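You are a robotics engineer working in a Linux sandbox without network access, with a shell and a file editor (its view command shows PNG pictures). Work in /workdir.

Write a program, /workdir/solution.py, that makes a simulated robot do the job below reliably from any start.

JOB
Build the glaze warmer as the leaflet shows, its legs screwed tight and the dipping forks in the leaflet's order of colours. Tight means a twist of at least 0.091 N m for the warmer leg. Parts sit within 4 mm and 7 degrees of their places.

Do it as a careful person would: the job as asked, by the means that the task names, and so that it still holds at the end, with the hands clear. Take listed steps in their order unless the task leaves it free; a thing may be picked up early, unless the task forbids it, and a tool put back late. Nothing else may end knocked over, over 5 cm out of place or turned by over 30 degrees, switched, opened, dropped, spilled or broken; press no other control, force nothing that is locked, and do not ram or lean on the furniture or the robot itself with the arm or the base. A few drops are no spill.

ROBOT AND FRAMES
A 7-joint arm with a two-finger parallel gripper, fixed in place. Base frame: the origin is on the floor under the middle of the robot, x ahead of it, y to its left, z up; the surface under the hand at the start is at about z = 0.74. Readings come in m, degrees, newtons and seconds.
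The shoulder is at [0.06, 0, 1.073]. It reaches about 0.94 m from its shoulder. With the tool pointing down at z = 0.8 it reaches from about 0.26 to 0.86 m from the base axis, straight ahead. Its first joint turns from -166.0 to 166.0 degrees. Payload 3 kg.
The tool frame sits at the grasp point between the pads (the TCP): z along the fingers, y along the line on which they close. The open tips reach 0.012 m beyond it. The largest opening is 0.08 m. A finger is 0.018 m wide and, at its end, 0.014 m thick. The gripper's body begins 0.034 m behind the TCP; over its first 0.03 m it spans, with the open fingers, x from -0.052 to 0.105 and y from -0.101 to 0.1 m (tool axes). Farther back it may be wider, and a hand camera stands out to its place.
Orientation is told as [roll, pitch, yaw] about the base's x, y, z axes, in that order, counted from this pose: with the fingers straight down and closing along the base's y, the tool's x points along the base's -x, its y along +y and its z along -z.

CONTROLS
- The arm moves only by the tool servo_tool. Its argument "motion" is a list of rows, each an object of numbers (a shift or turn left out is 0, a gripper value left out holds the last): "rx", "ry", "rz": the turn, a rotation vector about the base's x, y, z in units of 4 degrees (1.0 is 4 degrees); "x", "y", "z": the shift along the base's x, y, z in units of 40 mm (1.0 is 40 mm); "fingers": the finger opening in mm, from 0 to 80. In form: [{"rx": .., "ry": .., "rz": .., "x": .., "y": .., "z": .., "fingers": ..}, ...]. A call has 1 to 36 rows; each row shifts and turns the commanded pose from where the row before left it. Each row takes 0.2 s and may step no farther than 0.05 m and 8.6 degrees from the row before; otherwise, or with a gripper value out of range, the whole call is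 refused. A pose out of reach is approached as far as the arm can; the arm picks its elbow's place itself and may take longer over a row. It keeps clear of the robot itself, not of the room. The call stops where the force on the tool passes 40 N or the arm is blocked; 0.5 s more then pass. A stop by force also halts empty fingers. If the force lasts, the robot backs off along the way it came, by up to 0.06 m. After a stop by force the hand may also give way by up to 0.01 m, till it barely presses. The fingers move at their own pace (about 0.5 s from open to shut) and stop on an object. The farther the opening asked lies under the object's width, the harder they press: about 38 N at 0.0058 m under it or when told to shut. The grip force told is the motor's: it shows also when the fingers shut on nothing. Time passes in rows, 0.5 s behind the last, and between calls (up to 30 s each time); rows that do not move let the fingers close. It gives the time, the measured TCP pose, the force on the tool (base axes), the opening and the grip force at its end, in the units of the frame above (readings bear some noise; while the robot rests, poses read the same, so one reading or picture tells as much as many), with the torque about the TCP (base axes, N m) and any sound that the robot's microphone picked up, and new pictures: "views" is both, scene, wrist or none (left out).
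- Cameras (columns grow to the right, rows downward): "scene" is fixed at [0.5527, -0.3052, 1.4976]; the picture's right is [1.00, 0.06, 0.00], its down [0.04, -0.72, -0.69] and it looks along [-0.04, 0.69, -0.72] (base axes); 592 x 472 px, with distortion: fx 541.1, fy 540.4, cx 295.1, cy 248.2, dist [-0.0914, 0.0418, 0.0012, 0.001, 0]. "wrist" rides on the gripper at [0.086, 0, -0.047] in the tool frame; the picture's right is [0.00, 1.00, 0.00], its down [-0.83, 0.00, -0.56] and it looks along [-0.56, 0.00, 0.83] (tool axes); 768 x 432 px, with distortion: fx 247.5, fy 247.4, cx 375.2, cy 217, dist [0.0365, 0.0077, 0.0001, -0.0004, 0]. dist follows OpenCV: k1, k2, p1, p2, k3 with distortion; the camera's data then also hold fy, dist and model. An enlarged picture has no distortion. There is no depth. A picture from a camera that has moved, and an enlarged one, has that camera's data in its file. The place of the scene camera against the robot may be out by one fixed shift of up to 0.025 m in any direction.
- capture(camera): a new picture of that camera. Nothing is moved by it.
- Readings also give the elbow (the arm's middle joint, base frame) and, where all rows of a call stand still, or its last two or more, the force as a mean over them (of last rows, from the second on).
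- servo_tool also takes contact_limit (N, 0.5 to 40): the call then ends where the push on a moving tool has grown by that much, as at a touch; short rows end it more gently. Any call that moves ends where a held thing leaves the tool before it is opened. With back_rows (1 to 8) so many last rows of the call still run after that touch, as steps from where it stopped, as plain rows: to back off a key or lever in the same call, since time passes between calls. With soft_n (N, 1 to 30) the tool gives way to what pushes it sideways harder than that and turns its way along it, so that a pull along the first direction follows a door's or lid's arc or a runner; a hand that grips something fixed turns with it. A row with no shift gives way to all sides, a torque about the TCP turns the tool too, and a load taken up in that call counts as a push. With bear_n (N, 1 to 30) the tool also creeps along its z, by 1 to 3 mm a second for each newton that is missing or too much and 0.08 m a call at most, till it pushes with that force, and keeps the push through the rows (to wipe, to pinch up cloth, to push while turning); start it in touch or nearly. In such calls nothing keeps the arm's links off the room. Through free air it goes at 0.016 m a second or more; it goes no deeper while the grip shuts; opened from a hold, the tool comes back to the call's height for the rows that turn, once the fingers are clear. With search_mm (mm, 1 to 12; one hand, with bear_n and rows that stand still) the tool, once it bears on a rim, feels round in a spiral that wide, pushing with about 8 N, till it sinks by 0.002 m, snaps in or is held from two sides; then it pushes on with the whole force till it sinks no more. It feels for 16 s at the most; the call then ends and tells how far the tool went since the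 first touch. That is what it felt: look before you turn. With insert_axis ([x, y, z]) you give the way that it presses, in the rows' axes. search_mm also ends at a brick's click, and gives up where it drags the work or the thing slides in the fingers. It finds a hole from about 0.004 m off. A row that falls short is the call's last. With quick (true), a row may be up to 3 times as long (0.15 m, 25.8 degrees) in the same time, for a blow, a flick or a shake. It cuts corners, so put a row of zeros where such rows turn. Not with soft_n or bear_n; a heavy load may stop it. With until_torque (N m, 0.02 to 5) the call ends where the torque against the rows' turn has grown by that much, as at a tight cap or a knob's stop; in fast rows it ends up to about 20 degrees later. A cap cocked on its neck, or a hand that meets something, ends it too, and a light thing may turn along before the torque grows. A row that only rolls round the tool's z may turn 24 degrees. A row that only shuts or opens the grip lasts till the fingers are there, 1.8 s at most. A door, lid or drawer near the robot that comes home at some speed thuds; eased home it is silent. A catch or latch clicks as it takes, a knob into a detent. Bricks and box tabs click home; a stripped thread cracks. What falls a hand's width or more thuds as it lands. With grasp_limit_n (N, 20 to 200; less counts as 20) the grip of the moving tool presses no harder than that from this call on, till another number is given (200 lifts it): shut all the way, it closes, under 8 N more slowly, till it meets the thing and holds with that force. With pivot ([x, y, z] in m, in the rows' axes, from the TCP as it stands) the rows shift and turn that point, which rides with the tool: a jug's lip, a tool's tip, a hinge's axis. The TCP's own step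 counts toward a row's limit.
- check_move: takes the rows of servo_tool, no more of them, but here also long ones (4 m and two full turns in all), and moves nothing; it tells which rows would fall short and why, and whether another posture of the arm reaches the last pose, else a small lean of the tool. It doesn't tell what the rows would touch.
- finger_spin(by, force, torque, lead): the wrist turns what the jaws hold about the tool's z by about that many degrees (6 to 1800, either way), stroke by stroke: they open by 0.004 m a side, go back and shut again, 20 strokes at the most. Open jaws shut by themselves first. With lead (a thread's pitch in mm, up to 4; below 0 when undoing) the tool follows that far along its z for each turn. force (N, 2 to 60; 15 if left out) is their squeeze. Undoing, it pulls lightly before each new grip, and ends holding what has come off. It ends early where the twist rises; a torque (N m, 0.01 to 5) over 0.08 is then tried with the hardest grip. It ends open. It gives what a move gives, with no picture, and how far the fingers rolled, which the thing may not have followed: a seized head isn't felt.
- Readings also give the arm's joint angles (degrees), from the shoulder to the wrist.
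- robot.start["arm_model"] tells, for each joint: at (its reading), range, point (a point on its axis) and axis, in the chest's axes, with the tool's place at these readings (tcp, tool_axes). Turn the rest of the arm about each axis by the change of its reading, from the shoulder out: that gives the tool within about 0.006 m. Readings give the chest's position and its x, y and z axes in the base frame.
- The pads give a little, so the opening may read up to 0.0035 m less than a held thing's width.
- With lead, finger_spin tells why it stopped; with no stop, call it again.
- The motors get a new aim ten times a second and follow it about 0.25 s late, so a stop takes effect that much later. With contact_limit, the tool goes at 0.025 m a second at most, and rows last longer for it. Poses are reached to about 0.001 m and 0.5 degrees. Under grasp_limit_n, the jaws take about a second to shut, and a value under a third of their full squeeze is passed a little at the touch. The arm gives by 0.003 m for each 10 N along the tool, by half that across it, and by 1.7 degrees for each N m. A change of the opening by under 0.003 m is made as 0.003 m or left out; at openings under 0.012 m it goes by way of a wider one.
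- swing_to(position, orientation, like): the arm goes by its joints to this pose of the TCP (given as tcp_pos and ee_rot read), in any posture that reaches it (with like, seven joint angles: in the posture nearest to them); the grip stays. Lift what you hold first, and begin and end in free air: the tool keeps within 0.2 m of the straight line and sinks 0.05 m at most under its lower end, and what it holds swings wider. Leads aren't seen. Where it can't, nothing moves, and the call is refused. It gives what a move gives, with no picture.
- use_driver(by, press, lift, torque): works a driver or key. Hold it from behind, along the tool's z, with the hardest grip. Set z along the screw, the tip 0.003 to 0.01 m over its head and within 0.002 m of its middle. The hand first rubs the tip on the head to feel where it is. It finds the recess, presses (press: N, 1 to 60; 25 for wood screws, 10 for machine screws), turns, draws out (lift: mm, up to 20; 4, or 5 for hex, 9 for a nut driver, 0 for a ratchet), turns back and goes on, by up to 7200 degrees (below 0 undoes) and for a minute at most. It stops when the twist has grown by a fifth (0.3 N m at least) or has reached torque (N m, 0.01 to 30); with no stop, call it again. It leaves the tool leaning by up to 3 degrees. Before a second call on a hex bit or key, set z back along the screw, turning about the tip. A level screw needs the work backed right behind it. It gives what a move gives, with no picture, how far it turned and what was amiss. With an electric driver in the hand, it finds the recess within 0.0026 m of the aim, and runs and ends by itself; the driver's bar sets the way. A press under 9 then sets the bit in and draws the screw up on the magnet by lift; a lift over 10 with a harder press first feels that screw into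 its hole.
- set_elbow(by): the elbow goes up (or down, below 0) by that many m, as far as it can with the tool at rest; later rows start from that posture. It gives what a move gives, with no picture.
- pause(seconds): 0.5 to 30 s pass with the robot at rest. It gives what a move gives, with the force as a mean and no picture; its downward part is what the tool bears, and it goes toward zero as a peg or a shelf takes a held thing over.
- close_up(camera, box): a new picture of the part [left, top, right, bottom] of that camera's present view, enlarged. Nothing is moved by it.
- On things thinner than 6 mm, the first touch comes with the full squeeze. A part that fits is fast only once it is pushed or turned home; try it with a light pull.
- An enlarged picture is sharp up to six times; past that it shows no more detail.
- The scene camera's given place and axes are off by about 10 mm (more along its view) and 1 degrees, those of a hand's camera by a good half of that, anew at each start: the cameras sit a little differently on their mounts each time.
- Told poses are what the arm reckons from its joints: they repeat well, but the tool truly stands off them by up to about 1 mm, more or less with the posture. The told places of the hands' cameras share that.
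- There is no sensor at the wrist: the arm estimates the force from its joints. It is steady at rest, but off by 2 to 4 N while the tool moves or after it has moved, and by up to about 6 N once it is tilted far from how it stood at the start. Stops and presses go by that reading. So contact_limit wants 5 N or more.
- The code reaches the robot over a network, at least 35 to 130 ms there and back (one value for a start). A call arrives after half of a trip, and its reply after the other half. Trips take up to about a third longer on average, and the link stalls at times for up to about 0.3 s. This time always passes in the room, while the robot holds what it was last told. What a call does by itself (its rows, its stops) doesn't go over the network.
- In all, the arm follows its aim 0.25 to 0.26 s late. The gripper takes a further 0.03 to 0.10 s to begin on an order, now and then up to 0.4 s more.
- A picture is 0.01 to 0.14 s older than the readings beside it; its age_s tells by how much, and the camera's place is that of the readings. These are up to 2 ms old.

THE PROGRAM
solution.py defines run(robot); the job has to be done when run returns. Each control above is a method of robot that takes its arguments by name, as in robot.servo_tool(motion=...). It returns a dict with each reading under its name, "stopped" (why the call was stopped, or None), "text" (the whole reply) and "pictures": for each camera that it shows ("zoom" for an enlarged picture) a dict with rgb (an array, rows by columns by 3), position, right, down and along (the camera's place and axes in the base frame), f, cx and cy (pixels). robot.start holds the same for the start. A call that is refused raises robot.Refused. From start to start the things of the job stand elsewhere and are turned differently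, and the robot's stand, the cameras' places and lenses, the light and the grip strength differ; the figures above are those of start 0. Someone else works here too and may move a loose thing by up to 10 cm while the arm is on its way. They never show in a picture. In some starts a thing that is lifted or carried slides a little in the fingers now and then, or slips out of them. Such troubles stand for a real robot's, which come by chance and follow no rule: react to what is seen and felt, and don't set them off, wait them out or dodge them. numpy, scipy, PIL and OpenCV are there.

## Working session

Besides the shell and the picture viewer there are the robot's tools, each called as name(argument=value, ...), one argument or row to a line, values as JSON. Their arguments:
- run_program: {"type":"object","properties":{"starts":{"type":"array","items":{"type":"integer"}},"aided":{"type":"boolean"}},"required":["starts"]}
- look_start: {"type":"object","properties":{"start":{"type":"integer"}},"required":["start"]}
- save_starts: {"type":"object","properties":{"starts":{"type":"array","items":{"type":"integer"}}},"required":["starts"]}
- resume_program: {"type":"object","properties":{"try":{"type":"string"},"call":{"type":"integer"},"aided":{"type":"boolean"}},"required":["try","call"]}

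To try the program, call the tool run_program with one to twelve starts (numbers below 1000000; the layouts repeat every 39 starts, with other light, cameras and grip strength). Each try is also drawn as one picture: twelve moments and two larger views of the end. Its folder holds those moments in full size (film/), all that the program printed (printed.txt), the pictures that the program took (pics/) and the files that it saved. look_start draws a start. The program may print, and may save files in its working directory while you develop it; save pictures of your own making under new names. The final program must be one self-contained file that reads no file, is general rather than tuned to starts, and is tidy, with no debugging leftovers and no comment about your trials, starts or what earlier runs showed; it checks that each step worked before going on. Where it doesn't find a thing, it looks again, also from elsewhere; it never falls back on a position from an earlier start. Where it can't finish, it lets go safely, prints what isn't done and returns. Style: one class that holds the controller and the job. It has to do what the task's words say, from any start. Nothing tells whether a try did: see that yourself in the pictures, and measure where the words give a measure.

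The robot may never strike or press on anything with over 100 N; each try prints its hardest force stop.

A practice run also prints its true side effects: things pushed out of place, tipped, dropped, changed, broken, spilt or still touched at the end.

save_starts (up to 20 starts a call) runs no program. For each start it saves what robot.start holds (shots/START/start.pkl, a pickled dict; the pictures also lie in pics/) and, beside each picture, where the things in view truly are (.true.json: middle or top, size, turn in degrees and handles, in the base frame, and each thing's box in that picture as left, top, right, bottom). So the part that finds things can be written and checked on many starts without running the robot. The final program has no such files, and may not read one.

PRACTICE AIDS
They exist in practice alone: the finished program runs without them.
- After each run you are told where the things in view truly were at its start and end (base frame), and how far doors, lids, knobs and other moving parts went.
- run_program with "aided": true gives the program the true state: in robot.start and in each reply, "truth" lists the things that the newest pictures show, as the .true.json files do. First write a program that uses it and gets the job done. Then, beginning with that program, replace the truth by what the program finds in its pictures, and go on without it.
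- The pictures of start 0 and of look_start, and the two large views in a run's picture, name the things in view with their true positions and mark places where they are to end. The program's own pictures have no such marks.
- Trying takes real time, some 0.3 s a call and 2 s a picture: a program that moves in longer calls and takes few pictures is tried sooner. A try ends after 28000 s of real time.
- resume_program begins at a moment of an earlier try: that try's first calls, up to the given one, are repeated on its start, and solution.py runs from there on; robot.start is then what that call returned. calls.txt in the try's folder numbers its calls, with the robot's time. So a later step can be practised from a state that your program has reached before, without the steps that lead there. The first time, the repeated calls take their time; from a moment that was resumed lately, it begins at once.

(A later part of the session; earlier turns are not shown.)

run_program(
  starts=[88,91,92,93,94,95,96,97,98,100,102,155],
)

```text
start 88: the program ran to its end; ended at 973 s after 385 calls; force stops 0; side effects: none; picture: runs/030_start88/film.png
truly, at the start (base frame, m): warmer base middle [0.493, 0.325, 0.758], turned -45.0 degrees; candle holder middle [0.377, 0.478, 0.759], turned -45.0 degrees; tealight middle [0.325, 0.513, 0.758], turned 132.0 degrees; wind screen middle [0.306, 0.675, 0.766], turned 58.0 degrees; top plate middle [0.415, 0.603, 0.766], turned -45.0 degrees; glaze pot middle [0.74, 0.284, 0.775], turned -76.0 degrees; glaze pot lid middle [0.617, 0.394, 0.765], turned -179.0 degrees; dip cup middle [0.796, 0.177, 0.767], turned -48.0 degrees; dip cup middle [0.762, 0.092, 0.767], turned -46.0 degrees; blue dipping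 fork middle [0.66, 0.078, 0.811], turned -45.0 degrees; green dipping fork middle [0.596, 0.142, 0.811], turned -45.0 degrees; yellow dipping fork middle [0.691, 0.046, 0.811], turned -45.0 degrees; pink dipping fork middle [0.628, 0.11, 0.811], turned -45.0 degrees; warmer leg middle [0.28, 0.462, 0.798], turned -45.0 degrees; fork block middle [0.644, 0.094, 0.781], turned -45.0 degrees; beech work board middle [0.532, 0.364, 0.745], turned -45.0 degrees
truly, at the end (base frame, m): warmer base middle [0.493, 0.324, 0.758], turned -45.0 degrees; top plate middle [0.468, 0.35, 0.829], turned -45.0 degrees; glaze pot middle [0.438, 0.381, 0.842], turned -45.0 degrees; glaze pot lid middle [0.456, 0.363, 0.877], turned 56.0 degrees; dip cup middle [0.532, 0.237, 0.776], turned -103.0 degrees; dip cup middle [0.58, 0.285, 0.776], turned -111.0 degrees; blue dipping fork middle [0.481, 0.278, 0.83], turned 0.0 degrees; green dipping fork middle [0.5, 0.298, 0.83], turned -10.0 degrees; yellow dipping fork middle [0.52, 0.317, 0.83], turned -20.0 degrees; pink dipping fork middle [0.54, 0.338, 0.83], turned -10.0 degrees; warmer leg middle [0.393, 0.363, 0.799], turned 18.0 degrees; warmer leg middle [0.454, 0.302, 0.799], turned -25.0 degrees; warmer leg middle [0.515, 0.363, 0.799], turned -37.0 degrees; beech work board middle [0.532, 0.364, 0.745], turned -45.0 degrees; fork block middle [0.644, 0.094, 0.781], turned -45.0 degrees; leg block middle [0.264, 0.478, 0.758], turned -45.0 degrees
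#185 screen slipped out of the fingers (lift 103 way 0) | #200 screen slid [ 0.  1. 12.] [0. 0. 0.] sh0.95 lift 93 way 2 | > screen slid too far in the fingers.

start 91: the program ran to its end; ended at 892 s after 361 calls; force stops 0; side effects: none; picture: runs/030_start91/film.png
truly, at the start (base frame, m): warmer base middle [0.492, 0.388, 0.758], turned -44.0 degrees; candle holder middle [0.33, 0.747, 0.759], turned 146.0 degrees; tealight middle [0.321, 0.573, 0.758], turned -118.0 degrees; wind screen middle [0.26, 0.651, 0.766], turned -44.0 degrees; top plate middle [0.41, 0.665, 0.766], turned -44.0 degrees; glaze pot middle [0.826, 0.279, 0.775], turned -31.0 degrees; glaze pot lid middle [0.623, 0.492, 0.765], turned -128.0 degrees; dip cup middle [0.67, 0.27, 0.767], turned -44.0 degrees; dip cup middle [0.741, 0.2, 0.767], turned -44.0 degrees; blue dipping fork middle [0.662, 0.144, 0.811], turned -44.0 degrees; green dipping fork middle [0.598, 0.207, 0.811], turned -44.0 degrees; yellow dipping fork middle [0.694, 0.113, 0.811], turned -44.0 degrees; pink dipping fork middle [0.63, 0.176, 0.811], turned -44.0 degrees; warmer leg middle [0.213, 0.585, 0.798], turned -44.0 degrees; warmer leg middle [0.245, 0.554, 0.798], turned -44.0 degrees; warmer leg middle [0.277, 0.522, 0.798], turned -44.0 degrees
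truly, at the end (base frame, m): warmer base middle [0.491, 0.387, 0.758], turned -44.0 degrees; wind screen middle [0.452, 0.425, 0.782], turned -68.0 degrees; top plate middle [0.465, 0.413, 0.829], turned -45.0 degrees; glaze pot middle [0.433, 0.444, 0.842], turned -44.0 degrees; glaze pot lid middle [0.451, 0.427, 0.877], turned -153.0 degrees; dip cup middle [0.531, 0.301, 0.776], turned -128.0 degrees; dip cup middle [0.579, 0.348, 0.776], turned -71.0 degrees; blue dipping fork middle [0.477, 0.341, 0.83], turned 1.0 degrees; green dipping fork middle [0.497, 0.361, 0.83], turned -9.0 degrees; yellow dipping fork middle [0.516, 0.381, 0.83], turned -18.0 degrees; pink dipping fork middle [0.537, 0.401, 0.83], turned -19.0 degrees; warmer leg middle [0.391, 0.425, 0.799], turned 9.0 degrees; warmer leg middle [0.451, 0.486, 0.799], turned -22.0 degrees; warmer leg middle [0.452, 0.365, 0.799], turned -30.0 degrees; warmer leg middle [0.512, 0.426, 0.799], turned -29.0 degrees; beech work board middle [0.531, 0.427, 0.745], turned -44.0 degrees
#229 cup is not where it was (lift 0 way 0)

start 92: the program ran to its end; ended at 909 s after 366 calls; force stops 0; side effects: none; picture: runs/030_start92/film.png
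truly, at the start (base frame, m): warmer base middle [0.499, 0.315, 0.758], turned -45.0 degrees; candle holder middle [0.339, 0.519, 0.759], turned 121.0 degrees; tealight middle [0.166, 0.54, 0.758], turned -44.0 degrees; wind screen middle [0.287, 0.666, 0.766], turned 71.0 degrees; top plate middle [0.419, 0.593, 0.766], turned -45.0 degrees; glaze pot middle [0.82, 0.241, 0.775], turned -131.0 degrees; glaze pot lid middle [0.561, 0.45, 0.765], turned 130.0 degrees; dip cup middle [0.675, 0.194, 0.767], turned -45.0 degrees; dip cup middle [0.797, 0.087, 0.767], turned 37.0 degrees; blue dipping fork middle [0.666, 0.069, 0.811], turned -45.0 degrees; green dipping fork middle [0.603, 0.133, 0.811], turned -45.0 degrees; yellow dipping fork middle [0.698, 0.037, 0.811], turned -45.0 degrees; pink dipping fork middle [0.635, 0.101, 0.811], turned -45.0 degrees; warmer leg middle [0.221, 0.514, 0.798], turned -45.0 degrees; warmer leg middle [0.253, 0.483, 0.798], turned -45.0 degrees; warmer leg middle [0.285, 0.451, 0.798], turned -45.0 degrees
truly, at the end (base frame, m): warmer base middle [0.497, 0.314, 0.758], turned -45.0 degrees; top plate middle [0.471, 0.339, 0.829], turned -45.0 degrees; glaze pot middle [0.439, 0.371, 0.842], turned -44.0 degrees; glaze pot lid middle [0.457, 0.354, 0.877], turned -25.0 degrees; dip cup middle [0.538, 0.227, 0.776], turned 160.0 degrees; dip cup middle [0.585, 0.275, 0.776], turned 63.0 degrees; blue dipping fork middle [0.483, 0.267, 0.83], turned 0.0 degrees; green dipping fork middle [0.503, 0.287, 0.83], turned -10.0 degrees; yellow dipping fork middle [0.523, 0.308, 0.83], turned -10.0 degrees; pink dipping fork middle [0.542, 0.328, 0.83], turned -9.0 degrees; warmer leg middle [0.397, 0.352, 0.799], turned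 18.0 degrees; warmer leg middle [0.458, 0.292, 0.799], turned -25.0 degrees; warmer leg middle [0.519, 0.353, 0.799], turned -21.0 degrees; beech work board middle [0.538, 0.354, 0.745], turned -45.0 degrees; fork block middle [0.65, 0.086, 0.781], turned -45.0 degrees; leg block middle [0.269, 0.467, 0.758], turned -45.0 degrees

start 93: the program ran to its end; ended at 1124 s after 455 calls; force stops 0; side effects: none; picture: runs/030_start93/film.png
truly, at the start (base frame, m): warmer base middle [0.387, 0.348, 0.758], turned -46.0 degrees; candle holder middle [0.227, 0.699, 0.759], turned 136.0 degrees; tealight middle [0.283, 0.476, 0.758], turned 136.0 degrees; wind screen middle [0.137, 0.637, 0.766], turned 152.0 degrees; top plate middle [0.31, 0.627, 0.766], turned -46.0 degrees; glaze pot middle [0.772, 0.216, 0.775], turned 132.0 degrees; glaze pot lid middle [0.515, 0.423, 0.765], turned 150.0 degrees; dip cup middle [0.567, 0.243, 0.767], turned 49.0 degrees; dip cup middle [0.658, 0.127, 0.767], turned -68.0 degrees; blue dipping fork middle [0.553, 0.101, 0.811], turned -46.0 degrees; green dipping fork middle [0.49, 0.165, 0.811], turned -46.0 degrees; yellow dipping fork middle [0.585, 0.069, 0.811], turned -46.0 degrees; pink dipping fork middle [0.522, 0.133, 0.811], turned -46.0 degrees; warmer leg middle [0.112, 0.55, 0.798], turned -46.0 degrees; warmer leg middle [0.143, 0.518, 0.798], turned -46.0 degrees; warmer leg middle [0.175, 0.486, 0.798], turned -46.0 degrees
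truly, at the end (base frame, m): warmer base middle [0.387, 0.348, 0.758], turned -45.0 degrees; top plate middle [0.363, 0.373, 0.829], turned -45.0 degrees; glaze pot middle [0.331, 0.405, 0.842], turned -46.0 degrees; glaze pot lid middle [0.349, 0.387, 0.877], turned 135.0 degrees; dip cup middle [0.427, 0.26, 0.776], turned -26.0 degrees; dip cup middle [0.474, 0.308, 0.776], turned -61.0 degrees; blue dipping fork middle [0.374, 0.302, 0.83], turned -1.0 degrees; green dipping fork middle [0.394, 0.321, 0.83], turned 0.0 degrees; yellow dipping fork middle [0.413, 0.341, 0.83], turned -9.0 degrees; pink dipping fork middle [0.433, 0.361, 0.83], turned -21.0 degrees; warmer leg middle [0.288, 0.387, 0.799], turned 65.0 degrees; warmer leg middle [0.348, 0.326, 0.799], turned -160.0 degrees; warmer leg middle [0.409, 0.386, 0.799], turned -12.0 degrees; beech work board middle [0.427, 0.387, 0.745], turned -46.0 degrees; fork block middle [0.537, 0.117, 0.781], turned -46.0 degrees; leg block middle [0.159, 0.502, 0.758], turned -45.0 degrees
#63 leg slid [-0. -1. 22.] [ 1.  0. -0.] sh0.94 lift 0 way 0 | > leg slid too far in the fingers. | #115 leg slipped out of the fingers (lift 23 way 217) | #125 detour leg | #148 leg slipped out of the fingers (lift 77 way 1) | #320 cup slipped out of the fingers (lift 83 way 1) | #384 blue fork slid [-0.  1. 11.] [ 0.  0. -0.] sh0.96 lift 79 way 1 | #400 green fork slid [-0.  2.  9.] [-0.  0.  0.] sh0.94 lift 81 way 1

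start 94: the program ran to its end; ended at 921 s after 358 calls; force stops 0; side effects: none; picture: runs/030_start94/film.png
truly, at the start (base frame, m): warmer base middle [0.428, 0.385, 0.758], turned -45.0 degrees; candle holder middle [0.301, 0.529, 0.759], turned -127.0 degrees; tealight middle [0.228, 0.725, 0.758], turned 171.0 degrees; wind screen middle [0.198, 0.651, 0.766], turned -45.0 degrees; top plate middle [0.348, 0.663, 0.766], turned -45.0 degrees; glaze pot middle [0.746, 0.242, 0.775], turned 132.0 degrees; glaze pot lid middle [0.451, 0.54, 0.765], turned 135.0 degrees; dip cup middle [0.675, 0.346, 0.767], turned 68.0 degrees; dip cup middle [0.608, 0.294, 0.767], turned 152.0 degrees; blue dipping fork middle [0.596, 0.14, 0.811], turned -45.0 degrees; green dipping fork middle [0.532, 0.203, 0.811], turned -45.0 degrees; yellow dipping fork middle [0.628, 0.108, 0.811], turned -45.0 degrees; pink dipping fork middle [0.564, 0.171, 0.811], turned -45.0 degrees; warmer leg middle [0.15, 0.585, 0.798], turned -45.0 degrees; warmer leg middle [0.182, 0.553, 0.798], turned -45.0 degrees; warmer leg middle [0.214, 0.521, 0.798], turned -45.0 degrees
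truly, at the end (base frame, m): warmer base middle [0.428, 0.385, 0.758], turned -45.0 degrees; wind screen middle [0.388, 0.424, 0.782], turned -80.0 degrees; top plate middle [0.403, 0.41, 0.829], turned -45.0 degrees; glaze pot middle [0.371, 0.442, 0.842], turned -45.0 degrees; glaze pot lid middle [0.389, 0.424, 0.877], turned -29.0 degrees; dip cup middle [0.516, 0.345, 0.776], turned -5.0 degrees; dip cup middle [0.468, 0.298, 0.776], turned 67.0 degrees; blue dipping fork middle [0.415, 0.337, 0.83], turned 1.0 degrees; green dipping fork middle [0.434, 0.358, 0.83], turned 1.0 degrees; yellow dipping fork middle [0.454, 0.377, 0.83], turned -9.0 degrees; pink dipping fork middle [0.475, 0.397, 0.83], turned -19.0 degrees; warmer leg middle [0.328, 0.423, 0.799], turned 12.0 degrees; warmer leg middle [0.389, 0.484, 0.799], turned -18.0 degrees; warmer leg middle [0.389, 0.362, 0.799], turned -27.0 degrees; warmer leg middle [0.45, 0.424, 0.799], turned -26.0 degrees; beech work board middle [0.467, 0.424, 0.745], turned -45.0 degrees

start 95: the program ran to its end; ended at 886 s after 352 calls; force stops 0; side effects: none; picture: runs/030_start95/film.png
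truly, at the start (base frame, m): warmer base middle [0.381, 0.423, 0.758], turned -44.0 degrees; candle holder middle [0.261, 0.573, 0.759], turned -44.0 degrees; tealight middle [0.226, 0.623, 0.758], turned 118.0 degrees; wind screen middle [0.123, 0.71, 0.766], turned -147.0 degrees; top plate middle [0.295, 0.7, 0.766], turned -44.0 degrees; glaze pot middle [0.731, 0.327, 0.775], turned 143.0 degrees; glaze pot lid middle [0.436, 0.571, 0.765], turned -146.0 degrees; dip cup middle [0.587, 0.301, 0.767], turned 73.0 degrees; dip cup middle [0.69, 0.191, 0.767], turned 21.0 degrees; blue dipping fork middle [0.553, 0.181, 0.811], turned -44.0 degrees; green dipping fork middle [0.488, 0.243, 0.811], turned -44.0 degrees; yellow dipping fork middle [0.585, 0.149, 0.811], turned -44.0 degrees; pink dipping fork middle [0.521, 0.212, 0.811], turned -44.0 degrees; warmer leg middle [0.099, 0.618, 0.798], turned -44.0 degrees; warmer leg middle [0.132, 0.587, 0.798], turned -44.0 degrees; warmer leg middle [0.164, 0.555, 0.798], turned -44.0 degrees
truly, at the end (base frame, m): warmer base middle [0.38, 0.422, 0.758], turned -44.0 degrees; wind screen middle [0.339, 0.46, 0.782], turned 179.0 degrees; top plate middle [0.353, 0.447, 0.829], turned -44.0 degrees; glaze pot middle [0.32, 0.478, 0.842], turned -43.0 degrees; glaze pot lid middle [0.339, 0.459, 0.877], turned 70.0 degrees; dip cup middle [0.421, 0.335, 0.776], turned 10.0 degrees; dip cup middle [0.469, 0.385, 0.776], turned 18.0 degrees; blue dipping fork middle [0.367, 0.375, 0.83], turned 12.0 degrees; green dipping fork middle [0.386, 0.395, 0.83], turned 2.0 degrees; yellow dipping fork middle [0.405, 0.416, 0.83], turned -18.0 degrees; pink dipping fork middle [0.425, 0.436, 0.83], turned -17.0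 degrees; warmer leg middle [0.28, 0.459, 0.799], turned 16.0 degrees; warmer leg middle [0.339, 0.521, 0.799], turned -9.0 degrees; warmer leg middle [0.342, 0.4, 0.799], turned -18.0 degrees; warmer leg middle [0.401, 0.462, 0.799], turned -19.0 degrees; beech work board middle [0.419, 0.463, 0.745], turned -44.0 degrees

start 96: the program ran to its end; ended at 994 s after 413 calls; force stops 0; side effects: none; picture: runs/030_start96/film.png
truly, at the start (base frame, m): warmer base middle [0.454, 0.336, 0.758], turned -46.0 degrees; candle holder middle [0.34, 0.512, 0.759], turned -169.0 degrees; tealight middle [0.29, 0.708, 0.758], turned 150.0 degrees; wind screen middle [0.26, 0.568, 0.766], turned -69.0 degrees; top plate middle [0.38, 0.616, 0.766], turned -46.0 degrees; glaze pot middle [0.826, 0.223, 0.775], turned -66.0 degrees; glaze pot lid middle [0.571, 0.422, 0.765], turned 167.0 degrees; dip cup middle [0.667, 0.178, 0.767], turned -44.0 degrees; dip cup middle [0.724, 0.118, 0.767], turned 99.0 degrees; blue dipping fork middle [0.616, 0.087, 0.811], turned -46.0 degrees; green dipping fork middle [0.554, 0.152, 0.811], turned -46.0 degrees; yellow dipping fork middle [0.647, 0.054, 0.811], turned -46.0 degrees; pink dipping fork middle [0.585, 0.119, 0.811], turned -46.0 degrees; warmer leg middle [0.181, 0.542, 0.798], turned -46.0 degrees; warmer leg middle [0.212, 0.51, 0.798], turned -46.0 degrees; warmer leg middle [0.243, 0.477, 0.798], turned -46.0 degrees
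truly, at the end (base frame, m): warmer base middle [0.453, 0.334, 0.758], turned -46.0 degrees; wind screen middle [0.416, 0.375, 0.782], turned -95.0 degrees; top plate middle [0.429, 0.36, 0.829], turned -46.0 degrees; glaze pot middle [0.399, 0.391, 0.842], turned -45.0 degrees; glaze pot lid middle [0.416, 0.374, 0.877], turned 31.0 degrees; dip cup middle [0.491, 0.246, 0.776], turned -90.0 degrees; dip cup middle [0.54, 0.294, 0.776], turned 103.0 degrees; blue dipping fork middle [0.439, 0.288, 0.83], turned -1.0 degrees; green dipping fork middle [0.459, 0.308, 0.83], turned -3.0 degrees; yellow dipping fork middle [0.48, 0.327, 0.83], turned -22.0 degrees; pink dipping fork middle [0.5, 0.346, 0.83], turned -12.0 degrees; warmer leg middle [0.354, 0.375, 0.799], turned 6.0 degrees; warmer leg middle [0.414, 0.313, 0.799], turned 144.0 degrees; warmer leg middle [0.476, 0.373, 0.799], turned -21.0 degrees; beech work board middle [0.494, 0.374, 0.745], turned -46.0 degrees; fork block middle [0.601, 0.103, 0.781], turned -46.0 degrees
#65 leg slipped out of the fingers (lift 22 way 235) | #92 search leg | #209 search tealight | #322 blue fork slid [-0. -0. 27.] [ 0. -0.  0.] sh0.91 lift 63 way 1 | > blue fork slid too far in the fingers.

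start 97: the program ran to its end; ended at 945 s after 381 calls; force stops 0; side effects: none; picture: runs/030_start97/film.png
truly, at the start (base frame, m): warmer base middle [0.499, 0.385, 0.758], turned -45.0 degrees; candle holder middle [0.382, 0.537, 0.759], turned -45.0 degrees; tealight middle [0.327, 0.593, 0.758], turned -45.0 degrees; wind screen middle [0.297, 0.747, 0.766], turned -107.0 degrees; top plate middle [0.419, 0.663, 0.766], turned -45.0 degrees; glaze pot middle [0.775, 0.322, 0.775], turned 94.0 degrees; glaze pot lid middle [0.614, 0.461, 0.765], turned -16.0 degrees; dip cup middle [0.642, 0.257, 0.767], turned 145.0 degrees; dip cup middle [0.746, 0.194, 0.767], turned -45.0 degrees; blue dipping fork middle [0.666, 0.14, 0.811], turned -45.0 degrees; green dipping fork middle [0.603, 0.203, 0.811], turned -45.0 degrees; yellow dipping fork middle [0.698, 0.108, 0.811], turned -45.0 degrees; pink dipping fork middle [0.635, 0.171, 0.811], turned -45.0 degrees; warmer leg middle [0.221, 0.585, 0.798], turned -45.0 degrees; warmer leg middle [0.253, 0.553, 0.798], turned -45.0 degrees; warmer leg middle [0.285, 0.521, 0.798], turned -45.0 degrees
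truly, at the end (base frame, m): warmer base middle [0.497, 0.384, 0.758], turned -45.0 degrees; top plate middle [0.472, 0.411, 0.829], turned -45.0 degrees; glaze pot middle [0.441, 0.442, 0.842], turned -45.0 degrees; glaze pot lid middle [0.459, 0.425, 0.877], turned -150.0 degrees; dip cup middle [0.536, 0.297, 0.776], turned 90.0 degrees; dip cup middle [0.584, 0.345, 0.776], turned -60.0 degrees; blue dipping fork middle [0.484, 0.338, 0.83], turned 0.0 degrees; green dipping fork middle [0.504, 0.358, 0.83], turned -10.0 degrees; yellow dipping fork middle [0.523, 0.378, 0.83], turned -20.0 degrees; pink dipping fork middle [0.543, 0.399, 0.83], turned -21.0 degrees; warmer leg middle [0.398, 0.424, 0.799], turned 25.0 degrees; warmer leg middle [0.458, 0.363, 0.799], turned -35.0 degrees; warmer leg middle [0.519, 0.423, 0.799], turned -36.0 degrees; beech work board middle [0.538, 0.424, 0.745], turned -45.0 degrees; fork block middle [0.651, 0.156, 0.781], turned -45.0 degrees; leg block middle [0.269, 0.537, 0.758], turned -45.0 degrees
#34 leg slid [-0. -1. 22.] [ 1.  0. -0.] sh0.98 lift 0 way 1 | > leg slid too far in the fingers. | #85 leg slid [ 0. -0.  9.] [ 0.  0. -0.] sh0.91 lift 13 way 1 | #198 tealight slid [-1.  0.  5.] [-0.  1.  0.] sh0.95 lift 99 way 1 | #200 tealight slid [0. 0. 4.] [ 0.  0. -0.] sh0.92 lift 39 way 214 | #230 plate slid [-0. -1.  1.] [-1. -4.  0.] sh0.91 lift 98 way 2

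start 98: the program ran to its end; ended at 923 s after 367 calls; force stops 0; side effects: none; picture: runs/030_start98/film.png
truly, at the start (base frame, m): warmer base middle [0.424, 0.323, 0.758], turned -46.0 degrees; candle holder middle [0.31, 0.477, 0.759], turned -46.0 degrees; tealight middle [0.224, 0.561, 0.758], turned -129.0 degrees; wind screen middle [0.236, 0.667, 0.766], turned -98.0 degrees; top plate middle [0.349, 0.602, 0.766], turned -46.0 degrees; glaze pot middle [0.763, 0.203, 0.775], turned -116.0 degrees; glaze pot lid middle [0.538, 0.429, 0.765], turned 146.0 degrees; dip cup middle [0.684, 0.292, 0.767], turned 107.0 degrees; dip cup middle [0.645, 0.132, 0.767], turned -163.0 degrees; blue dipping fork middle [0.587, 0.074, 0.811], turned -46.0 degrees; green dipping fork middle [0.525, 0.139, 0.811], turned -46.0 degrees; yellow dipping fork middle [0.619, 0.042, 0.811], turned -46.0 degrees; pink dipping fork middle [0.556, 0.107, 0.811], turned -46.0 degrees; warmer leg middle [0.15, 0.528, 0.798], turned -46.0 degrees; warmer leg middle [0.181, 0.496, 0.798], turned -46.0 degrees; warmer leg middle [0.212, 0.463, 0.798], turned -46.0 degrees
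truly, at the end (base frame, m): warmer base middle [0.424, 0.322, 0.758], turned -45.0 degrees; wind screen middle [0.384, 0.362, 0.782], turned -153.0 degrees; top plate middle [0.398, 0.347, 0.829], turned -46.0 degrees; glaze pot middle [0.367, 0.379, 0.842], turned -44.0 degrees; glaze pot lid middle [0.385, 0.362, 0.877], turned 111.0 degrees; dip cup middle [0.462, 0.235, 0.776], turned 21.0 degrees; dip cup middle [0.511, 0.281, 0.776], turned -178.0 degrees; blue dipping fork middle [0.41, 0.275, 0.83], turned 7.0 degrees; green dipping fork middle [0.429, 0.295, 0.83], turned -3.0 degrees; yellow dipping fork middle [0.449, 0.315, 0.83], turned -10.0 degrees; pink dipping fork middle [0.47, 0.334, 0.83], turned -11.0 degrees; warmer leg middle [0.324, 0.361, 0.799], turned 9.0 degrees; warmer leg middle [0.385, 0.3, 0.799], turned -19.0 degrees; warmer leg middle [0.446, 0.36, 0.799], turned -18.0 degrees; beech work board middle [0.464, 0.361, 0.745], turned -46.0 degrees; fork block middle [0.572, 0.091, 0.781], turned -46.0 degrees
#151 holder is not where it was (lift 0 way 0) | #248 cup slid [ 0.  1. -0.] [-0.  1. -0.] sh0.69 lift 78 way 2

start 100: the program ran to its end; ended at 967 s after 371 calls; force stops 0; side effects: none; picture: runs/030_start100/film.png
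truly, at the start (base frame, m): warmer base middle [0.499, 0.456, 0.758], turned -45.0 degrees; candle holder middle [0.382, 0.608, 0.759], turned -45.0 degrees; tealight middle [0.332, 0.648, 0.758], turned 43.0 degrees; wind screen middle [0.242, 0.758, 0.766], turned -22.0 degrees; top plate middle [0.419, 0.734, 0.766], turned -45.0 degrees; glaze pot middle [0.764, 0.399, 0.775], turned -9.0 degrees; glaze pot lid middle [0.658, 0.502, 0.765], turned -45.0 degrees; dip cup middle [0.675, 0.336, 0.767], turned -45.0 degrees; dip cup middle [0.735, 0.245, 0.767], turned -78.0 degrees; blue dipping fork middle [0.666, 0.21, 0.811], turned -45.0 degrees; green dipping fork middle [0.603, 0.274, 0.811], turned -45.0 degrees; yellow dipping fork middle [0.698, 0.179, 0.811], turned -45.0 degrees; pink dipping fork middle [0.635, 0.242, 0.811], turned -45.0 degrees; warmer leg middle [0.221, 0.656, 0.798], turned -45.0 degrees; warmer leg middle [0.253, 0.624, 0.798], turned -45.0 degrees; warmer leg middle [0.285, 0.592, 0.798], turned -45.0 degrees
truly, at the end (base frame, m): warmer base middle [0.498, 0.455, 0.758], turned -45.0 degrees; top plate middle [0.472, 0.48, 0.829], turned -46.0 degrees; glaze pot middle [0.443, 0.512, 0.842], turned -46.0 degrees; glaze pot lid middle [0.462, 0.494, 0.877], turned -31.0 degrees; dip cup middle [0.538, 0.368, 0.776], turned 171.0 degrees; dip cup middle [0.586, 0.415, 0.776], turned -110.0 degrees; blue dipping fork middle [0.483, 0.409, 0.83], turned -1.0 degrees; green dipping fork middle [0.503, 0.429, 0.83], turned 0.0 degrees; yellow dipping fork middle [0.523, 0.448, 0.83], turned -20.0 degrees; pink dipping fork middle [0.543, 0.468, 0.83], turned -20.0 degrees; warmer leg middle [0.398, 0.493, 0.799], turned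 10.0 degrees; warmer leg middle [0.459, 0.555, 0.799], turned -7.0 degrees; warmer leg middle [0.459, 0.433, 0.799], turned -12.0 degrees; warmer leg middle [0.52, 0.494, 0.799], turned -28.0 degrees; beech work board middle [0.537, 0.495, 0.745], turned -45.0 degrees; fork block middle [0.651, 0.226, 0.781], turned -45.0 degrees
#232 cup slipped out of the fingers (lift 62 way 0) | #248 cup slid [-0. -0. -0.] [-0.  0.  0.] sh0.69 lift 62 way 0 | #302 search blue fork | #320 search green fork

start 102: the program ran to its end; ended at 1018 s after 427 calls; force stops 0; side effects: none; picture: runs/030_start102/film.png
truly, at the start (base frame, m): warmer base middle [0.392, 0.421, 0.758], turned -45.0 degrees; candle holder middle [0.276, 0.573, 0.759], turned -45.0 degrees; tealight middle [0.219, 0.608, 0.758], turned -9.0 degrees; wind screen middle [0.146, 0.732, 0.766], turned 173.0 degrees; top plate middle [0.313, 0.699, 0.766], turned -45.0 degrees; glaze pot middle [0.696, 0.322, 0.775], turned -45.0 degrees; glaze pot lid middle [0.508, 0.501, 0.765], turned 41.0 degrees; dip cup middle [0.552, 0.307, 0.767], turned 179.0 degrees; dip cup middle [0.675, 0.218, 0.767], turned -158.0 degrees; blue dipping fork middle [0.56, 0.175, 0.811], turned -45.0 degrees; green dipping fork middle [0.497, 0.239, 0.811], turned -45.0 degrees; yellow dipping fork middle [0.592, 0.143, 0.811], turned -45.0 degrees; pink dipping fork middle [0.529, 0.207, 0.811], turned -45.0 degrees; warmer leg middle [0.115, 0.62, 0.798], turned -45.0 degrees; warmer leg middle [0.147, 0.589, 0.798], turned -45.0 degrees; warmer leg middle [0.179, 0.557, 0.798], turned -45.0 degrees
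truly, at the end (base frame, m): warmer base middle [0.392, 0.421, 0.758], turned -45.0 degrees; top plate middle [0.366, 0.446, 0.829], turned -45.0 degrees; glaze pot middle [0.335, 0.477, 0.842], turned -45.0 degrees; glaze pot lid middle [0.354, 0.459, 0.877], turned -85.0 degrees; dip cup middle [0.431, 0.333, 0.776], turned 124.0 degrees; dip cup middle [0.479, 0.381, 0.776], turned 179.0 degrees; blue dipping fork middle [0.377, 0.374, 0.83], turned 9.0 degrees; green dipping fork middle [0.397, 0.393, 0.83], turned 0.0 degrees; yellow dipping fork middle [0.418, 0.413, 0.83], turned -21.0 degrees; pink dipping fork middle [0.437, 0.433, 0.83], turned -22.0 degrees; warmer leg middle [0.293, 0.46, 0.799], turned 20.0 degrees; warmer leg middle [0.353, 0.52, 0.799], turned 7.0 degrees; warmer leg middle [0.353, 0.399, 0.799], turned 127.0 degrees; warmer leg middle [0.414, 0.46, 0.799], turned -21.0 degrees; beech work board middle [0.432, 0.46, 0.745], turned -45.0 degrees; fork block middle [0.545, 0.191, 0.781], turned -45.0 degrees
#67 leg slid [-0.  2. 17.] [ 0. -0. -0.] sh0.48 lift 5 way 236 | #72 leg is not where it was (lift 3 way 236) | #225 screen slid [-1. -0. 13.] [ 0.  0. -0.] sh0.97 lift 93 way 1 | > screen slid too far in the fingers. | #291 cup slid [-4. -3. -2.] [-0. -2. -0.] sh0.50 lift 63 way 4 | #292 cup slipped out of the fingers (lift 66 way 5)

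start 155: the program ran to its end; ended at 957 s after 377 calls; force stops 0; side effects: none; picture: runs/030_start155/film.png
truly, at the start (base frame, m): warmer base middle [0.606, 0.354, 0.758], turned -45.0 degrees; candle holder middle [0.49, 0.506, 0.759], turned -45.0 degrees; tealight middle [0.42, 0.563, 0.758], turned -62.0 degrees; wind screen middle [0.373, 0.661, 0.766], turned -12.0 degrees; top plate middle [0.528, 0.632, 0.766], turned -45.0 degrees; glaze pot middle [0.893, 0.284, 0.775], turned 127.0 degrees; glaze pot lid middle [0.702, 0.465, 0.765], turned 36.0 degrees; dip cup middle [0.782, 0.232, 0.767], turned -45.0 degrees; dip cup middle [0.878, 0.12, 0.767], turned 158.0 degrees; blue dipping fork middle [0.772, 0.107, 0.811], turned -45.0 degrees; green dipping fork middle [0.709, 0.171, 0.811], turned -45.0 degrees; yellow dipping fork middle [0.803, 0.075, 0.811], turned -45.0 degrees; pink dipping fork middle [0.74, 0.139, 0.811], turned -45.0 degrees; warmer leg middle [0.33, 0.555, 0.798], turned -45.0 degrees; warmer leg middle [0.361, 0.523, 0.798], turned -45.0 degrees; warmer leg middle [0.393, 0.491, 0.798], turned -45.0 degrees
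truly, at the end (base frame, m): warmer base middle [0.605, 0.353, 0.758], turned -45.0 degrees; top plate middle [0.579, 0.379, 0.829], turned -45.0 degrees; glaze pot middle [0.548, 0.411, 0.842], turned -45.0 degrees; glaze pot lid middle [0.565, 0.393, 0.877], turned -129.0 degrees; dip cup middle [0.645, 0.265, 0.776], turned 159.0 degrees; dip cup middle [0.692, 0.314, 0.776], turned -27.0 degrees; blue dipping fork middle [0.591, 0.307, 0.83], turned 9.0 degrees; green dipping fork middle [0.611, 0.327, 0.83], turned -10.0 degrees; yellow dipping fork middle [0.631, 0.347, 0.83], turned -21.0 degrees; pink dipping fork middle [0.651, 0.367, 0.83], turned -10.0 degrees; warmer leg middle [0.505, 0.392, 0.799], turned 23.0 degrees; warmer leg middle [0.566, 0.453, 0.799], turned -19.0 degrees; warmer leg middle [0.566, 0.331, 0.799], turned -30.0 degrees; warmer leg middle [0.627, 0.392, 0.799], turned -22.0 degrees; beech work board middle [0.645, 0.392, 0.745], turned -45.0 degrees; fork block middle [0.756, 0.122, 0.781], turned -45.0 degrees
#248 detour pot | #322 green fork slid [ 1. -0.  7.] [-0.  0.  0.] sh0.98 lift 83 way 1
```

```bash
cd /workdir; ls; ls dev; wc -l dev/p*.py; cat dev/mk.sh
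```

```text
dev
pics
runs
shots
solution.py
start0
bak2
bak3
bak4
bak5
corr0.npy
d1.py
d2.py
d3.py
e1.py
e2.py
ed.py
f1.py
f2.py
f3.py
f4.py
f5.py
f6.py
f7.py
final.py
g1.py
lay.py
lg.sh
lib0.py
m1.py
m2.py
m3.py
m4.py
m5.py
m6.py
m7.py
m_scene_0.png
m_scene_12.png
m_scene_24.png
m_scene_36.png
m_wrist_0.png
m_wrist_15.png
m_wrist_30.png
mk.sh
mont.py
off1.py
p1_head.py
p2_see.py
p3_move.py
p4_dev.py
r1.py
s1.py
sheet.py
sim.py
slides.py
snap.py
sol_keep.py
spins.py
t.png
t2.png
truth.py
vis0.py
x1.py
x2.py
x3.py
x4.py
x5.py
x6.py
  567 dev/p1_head.py
  358 dev/p2_see.py
  604 dev/p3_move.py
  104 dev/p4_dev.py
 1633 total
#!/bin/bash
cd /workdir/dev; cat p1_head.py p2_see.py p3_move.py > final.py; if [ "$1" = final ]; then cp final.py ../solution.py; else cat final.py p4_dev.py $1 > ../solution.py; fi; python3 -c "exec(open('/workdir/solution.py').read())" && wc -l ../solution.py
```

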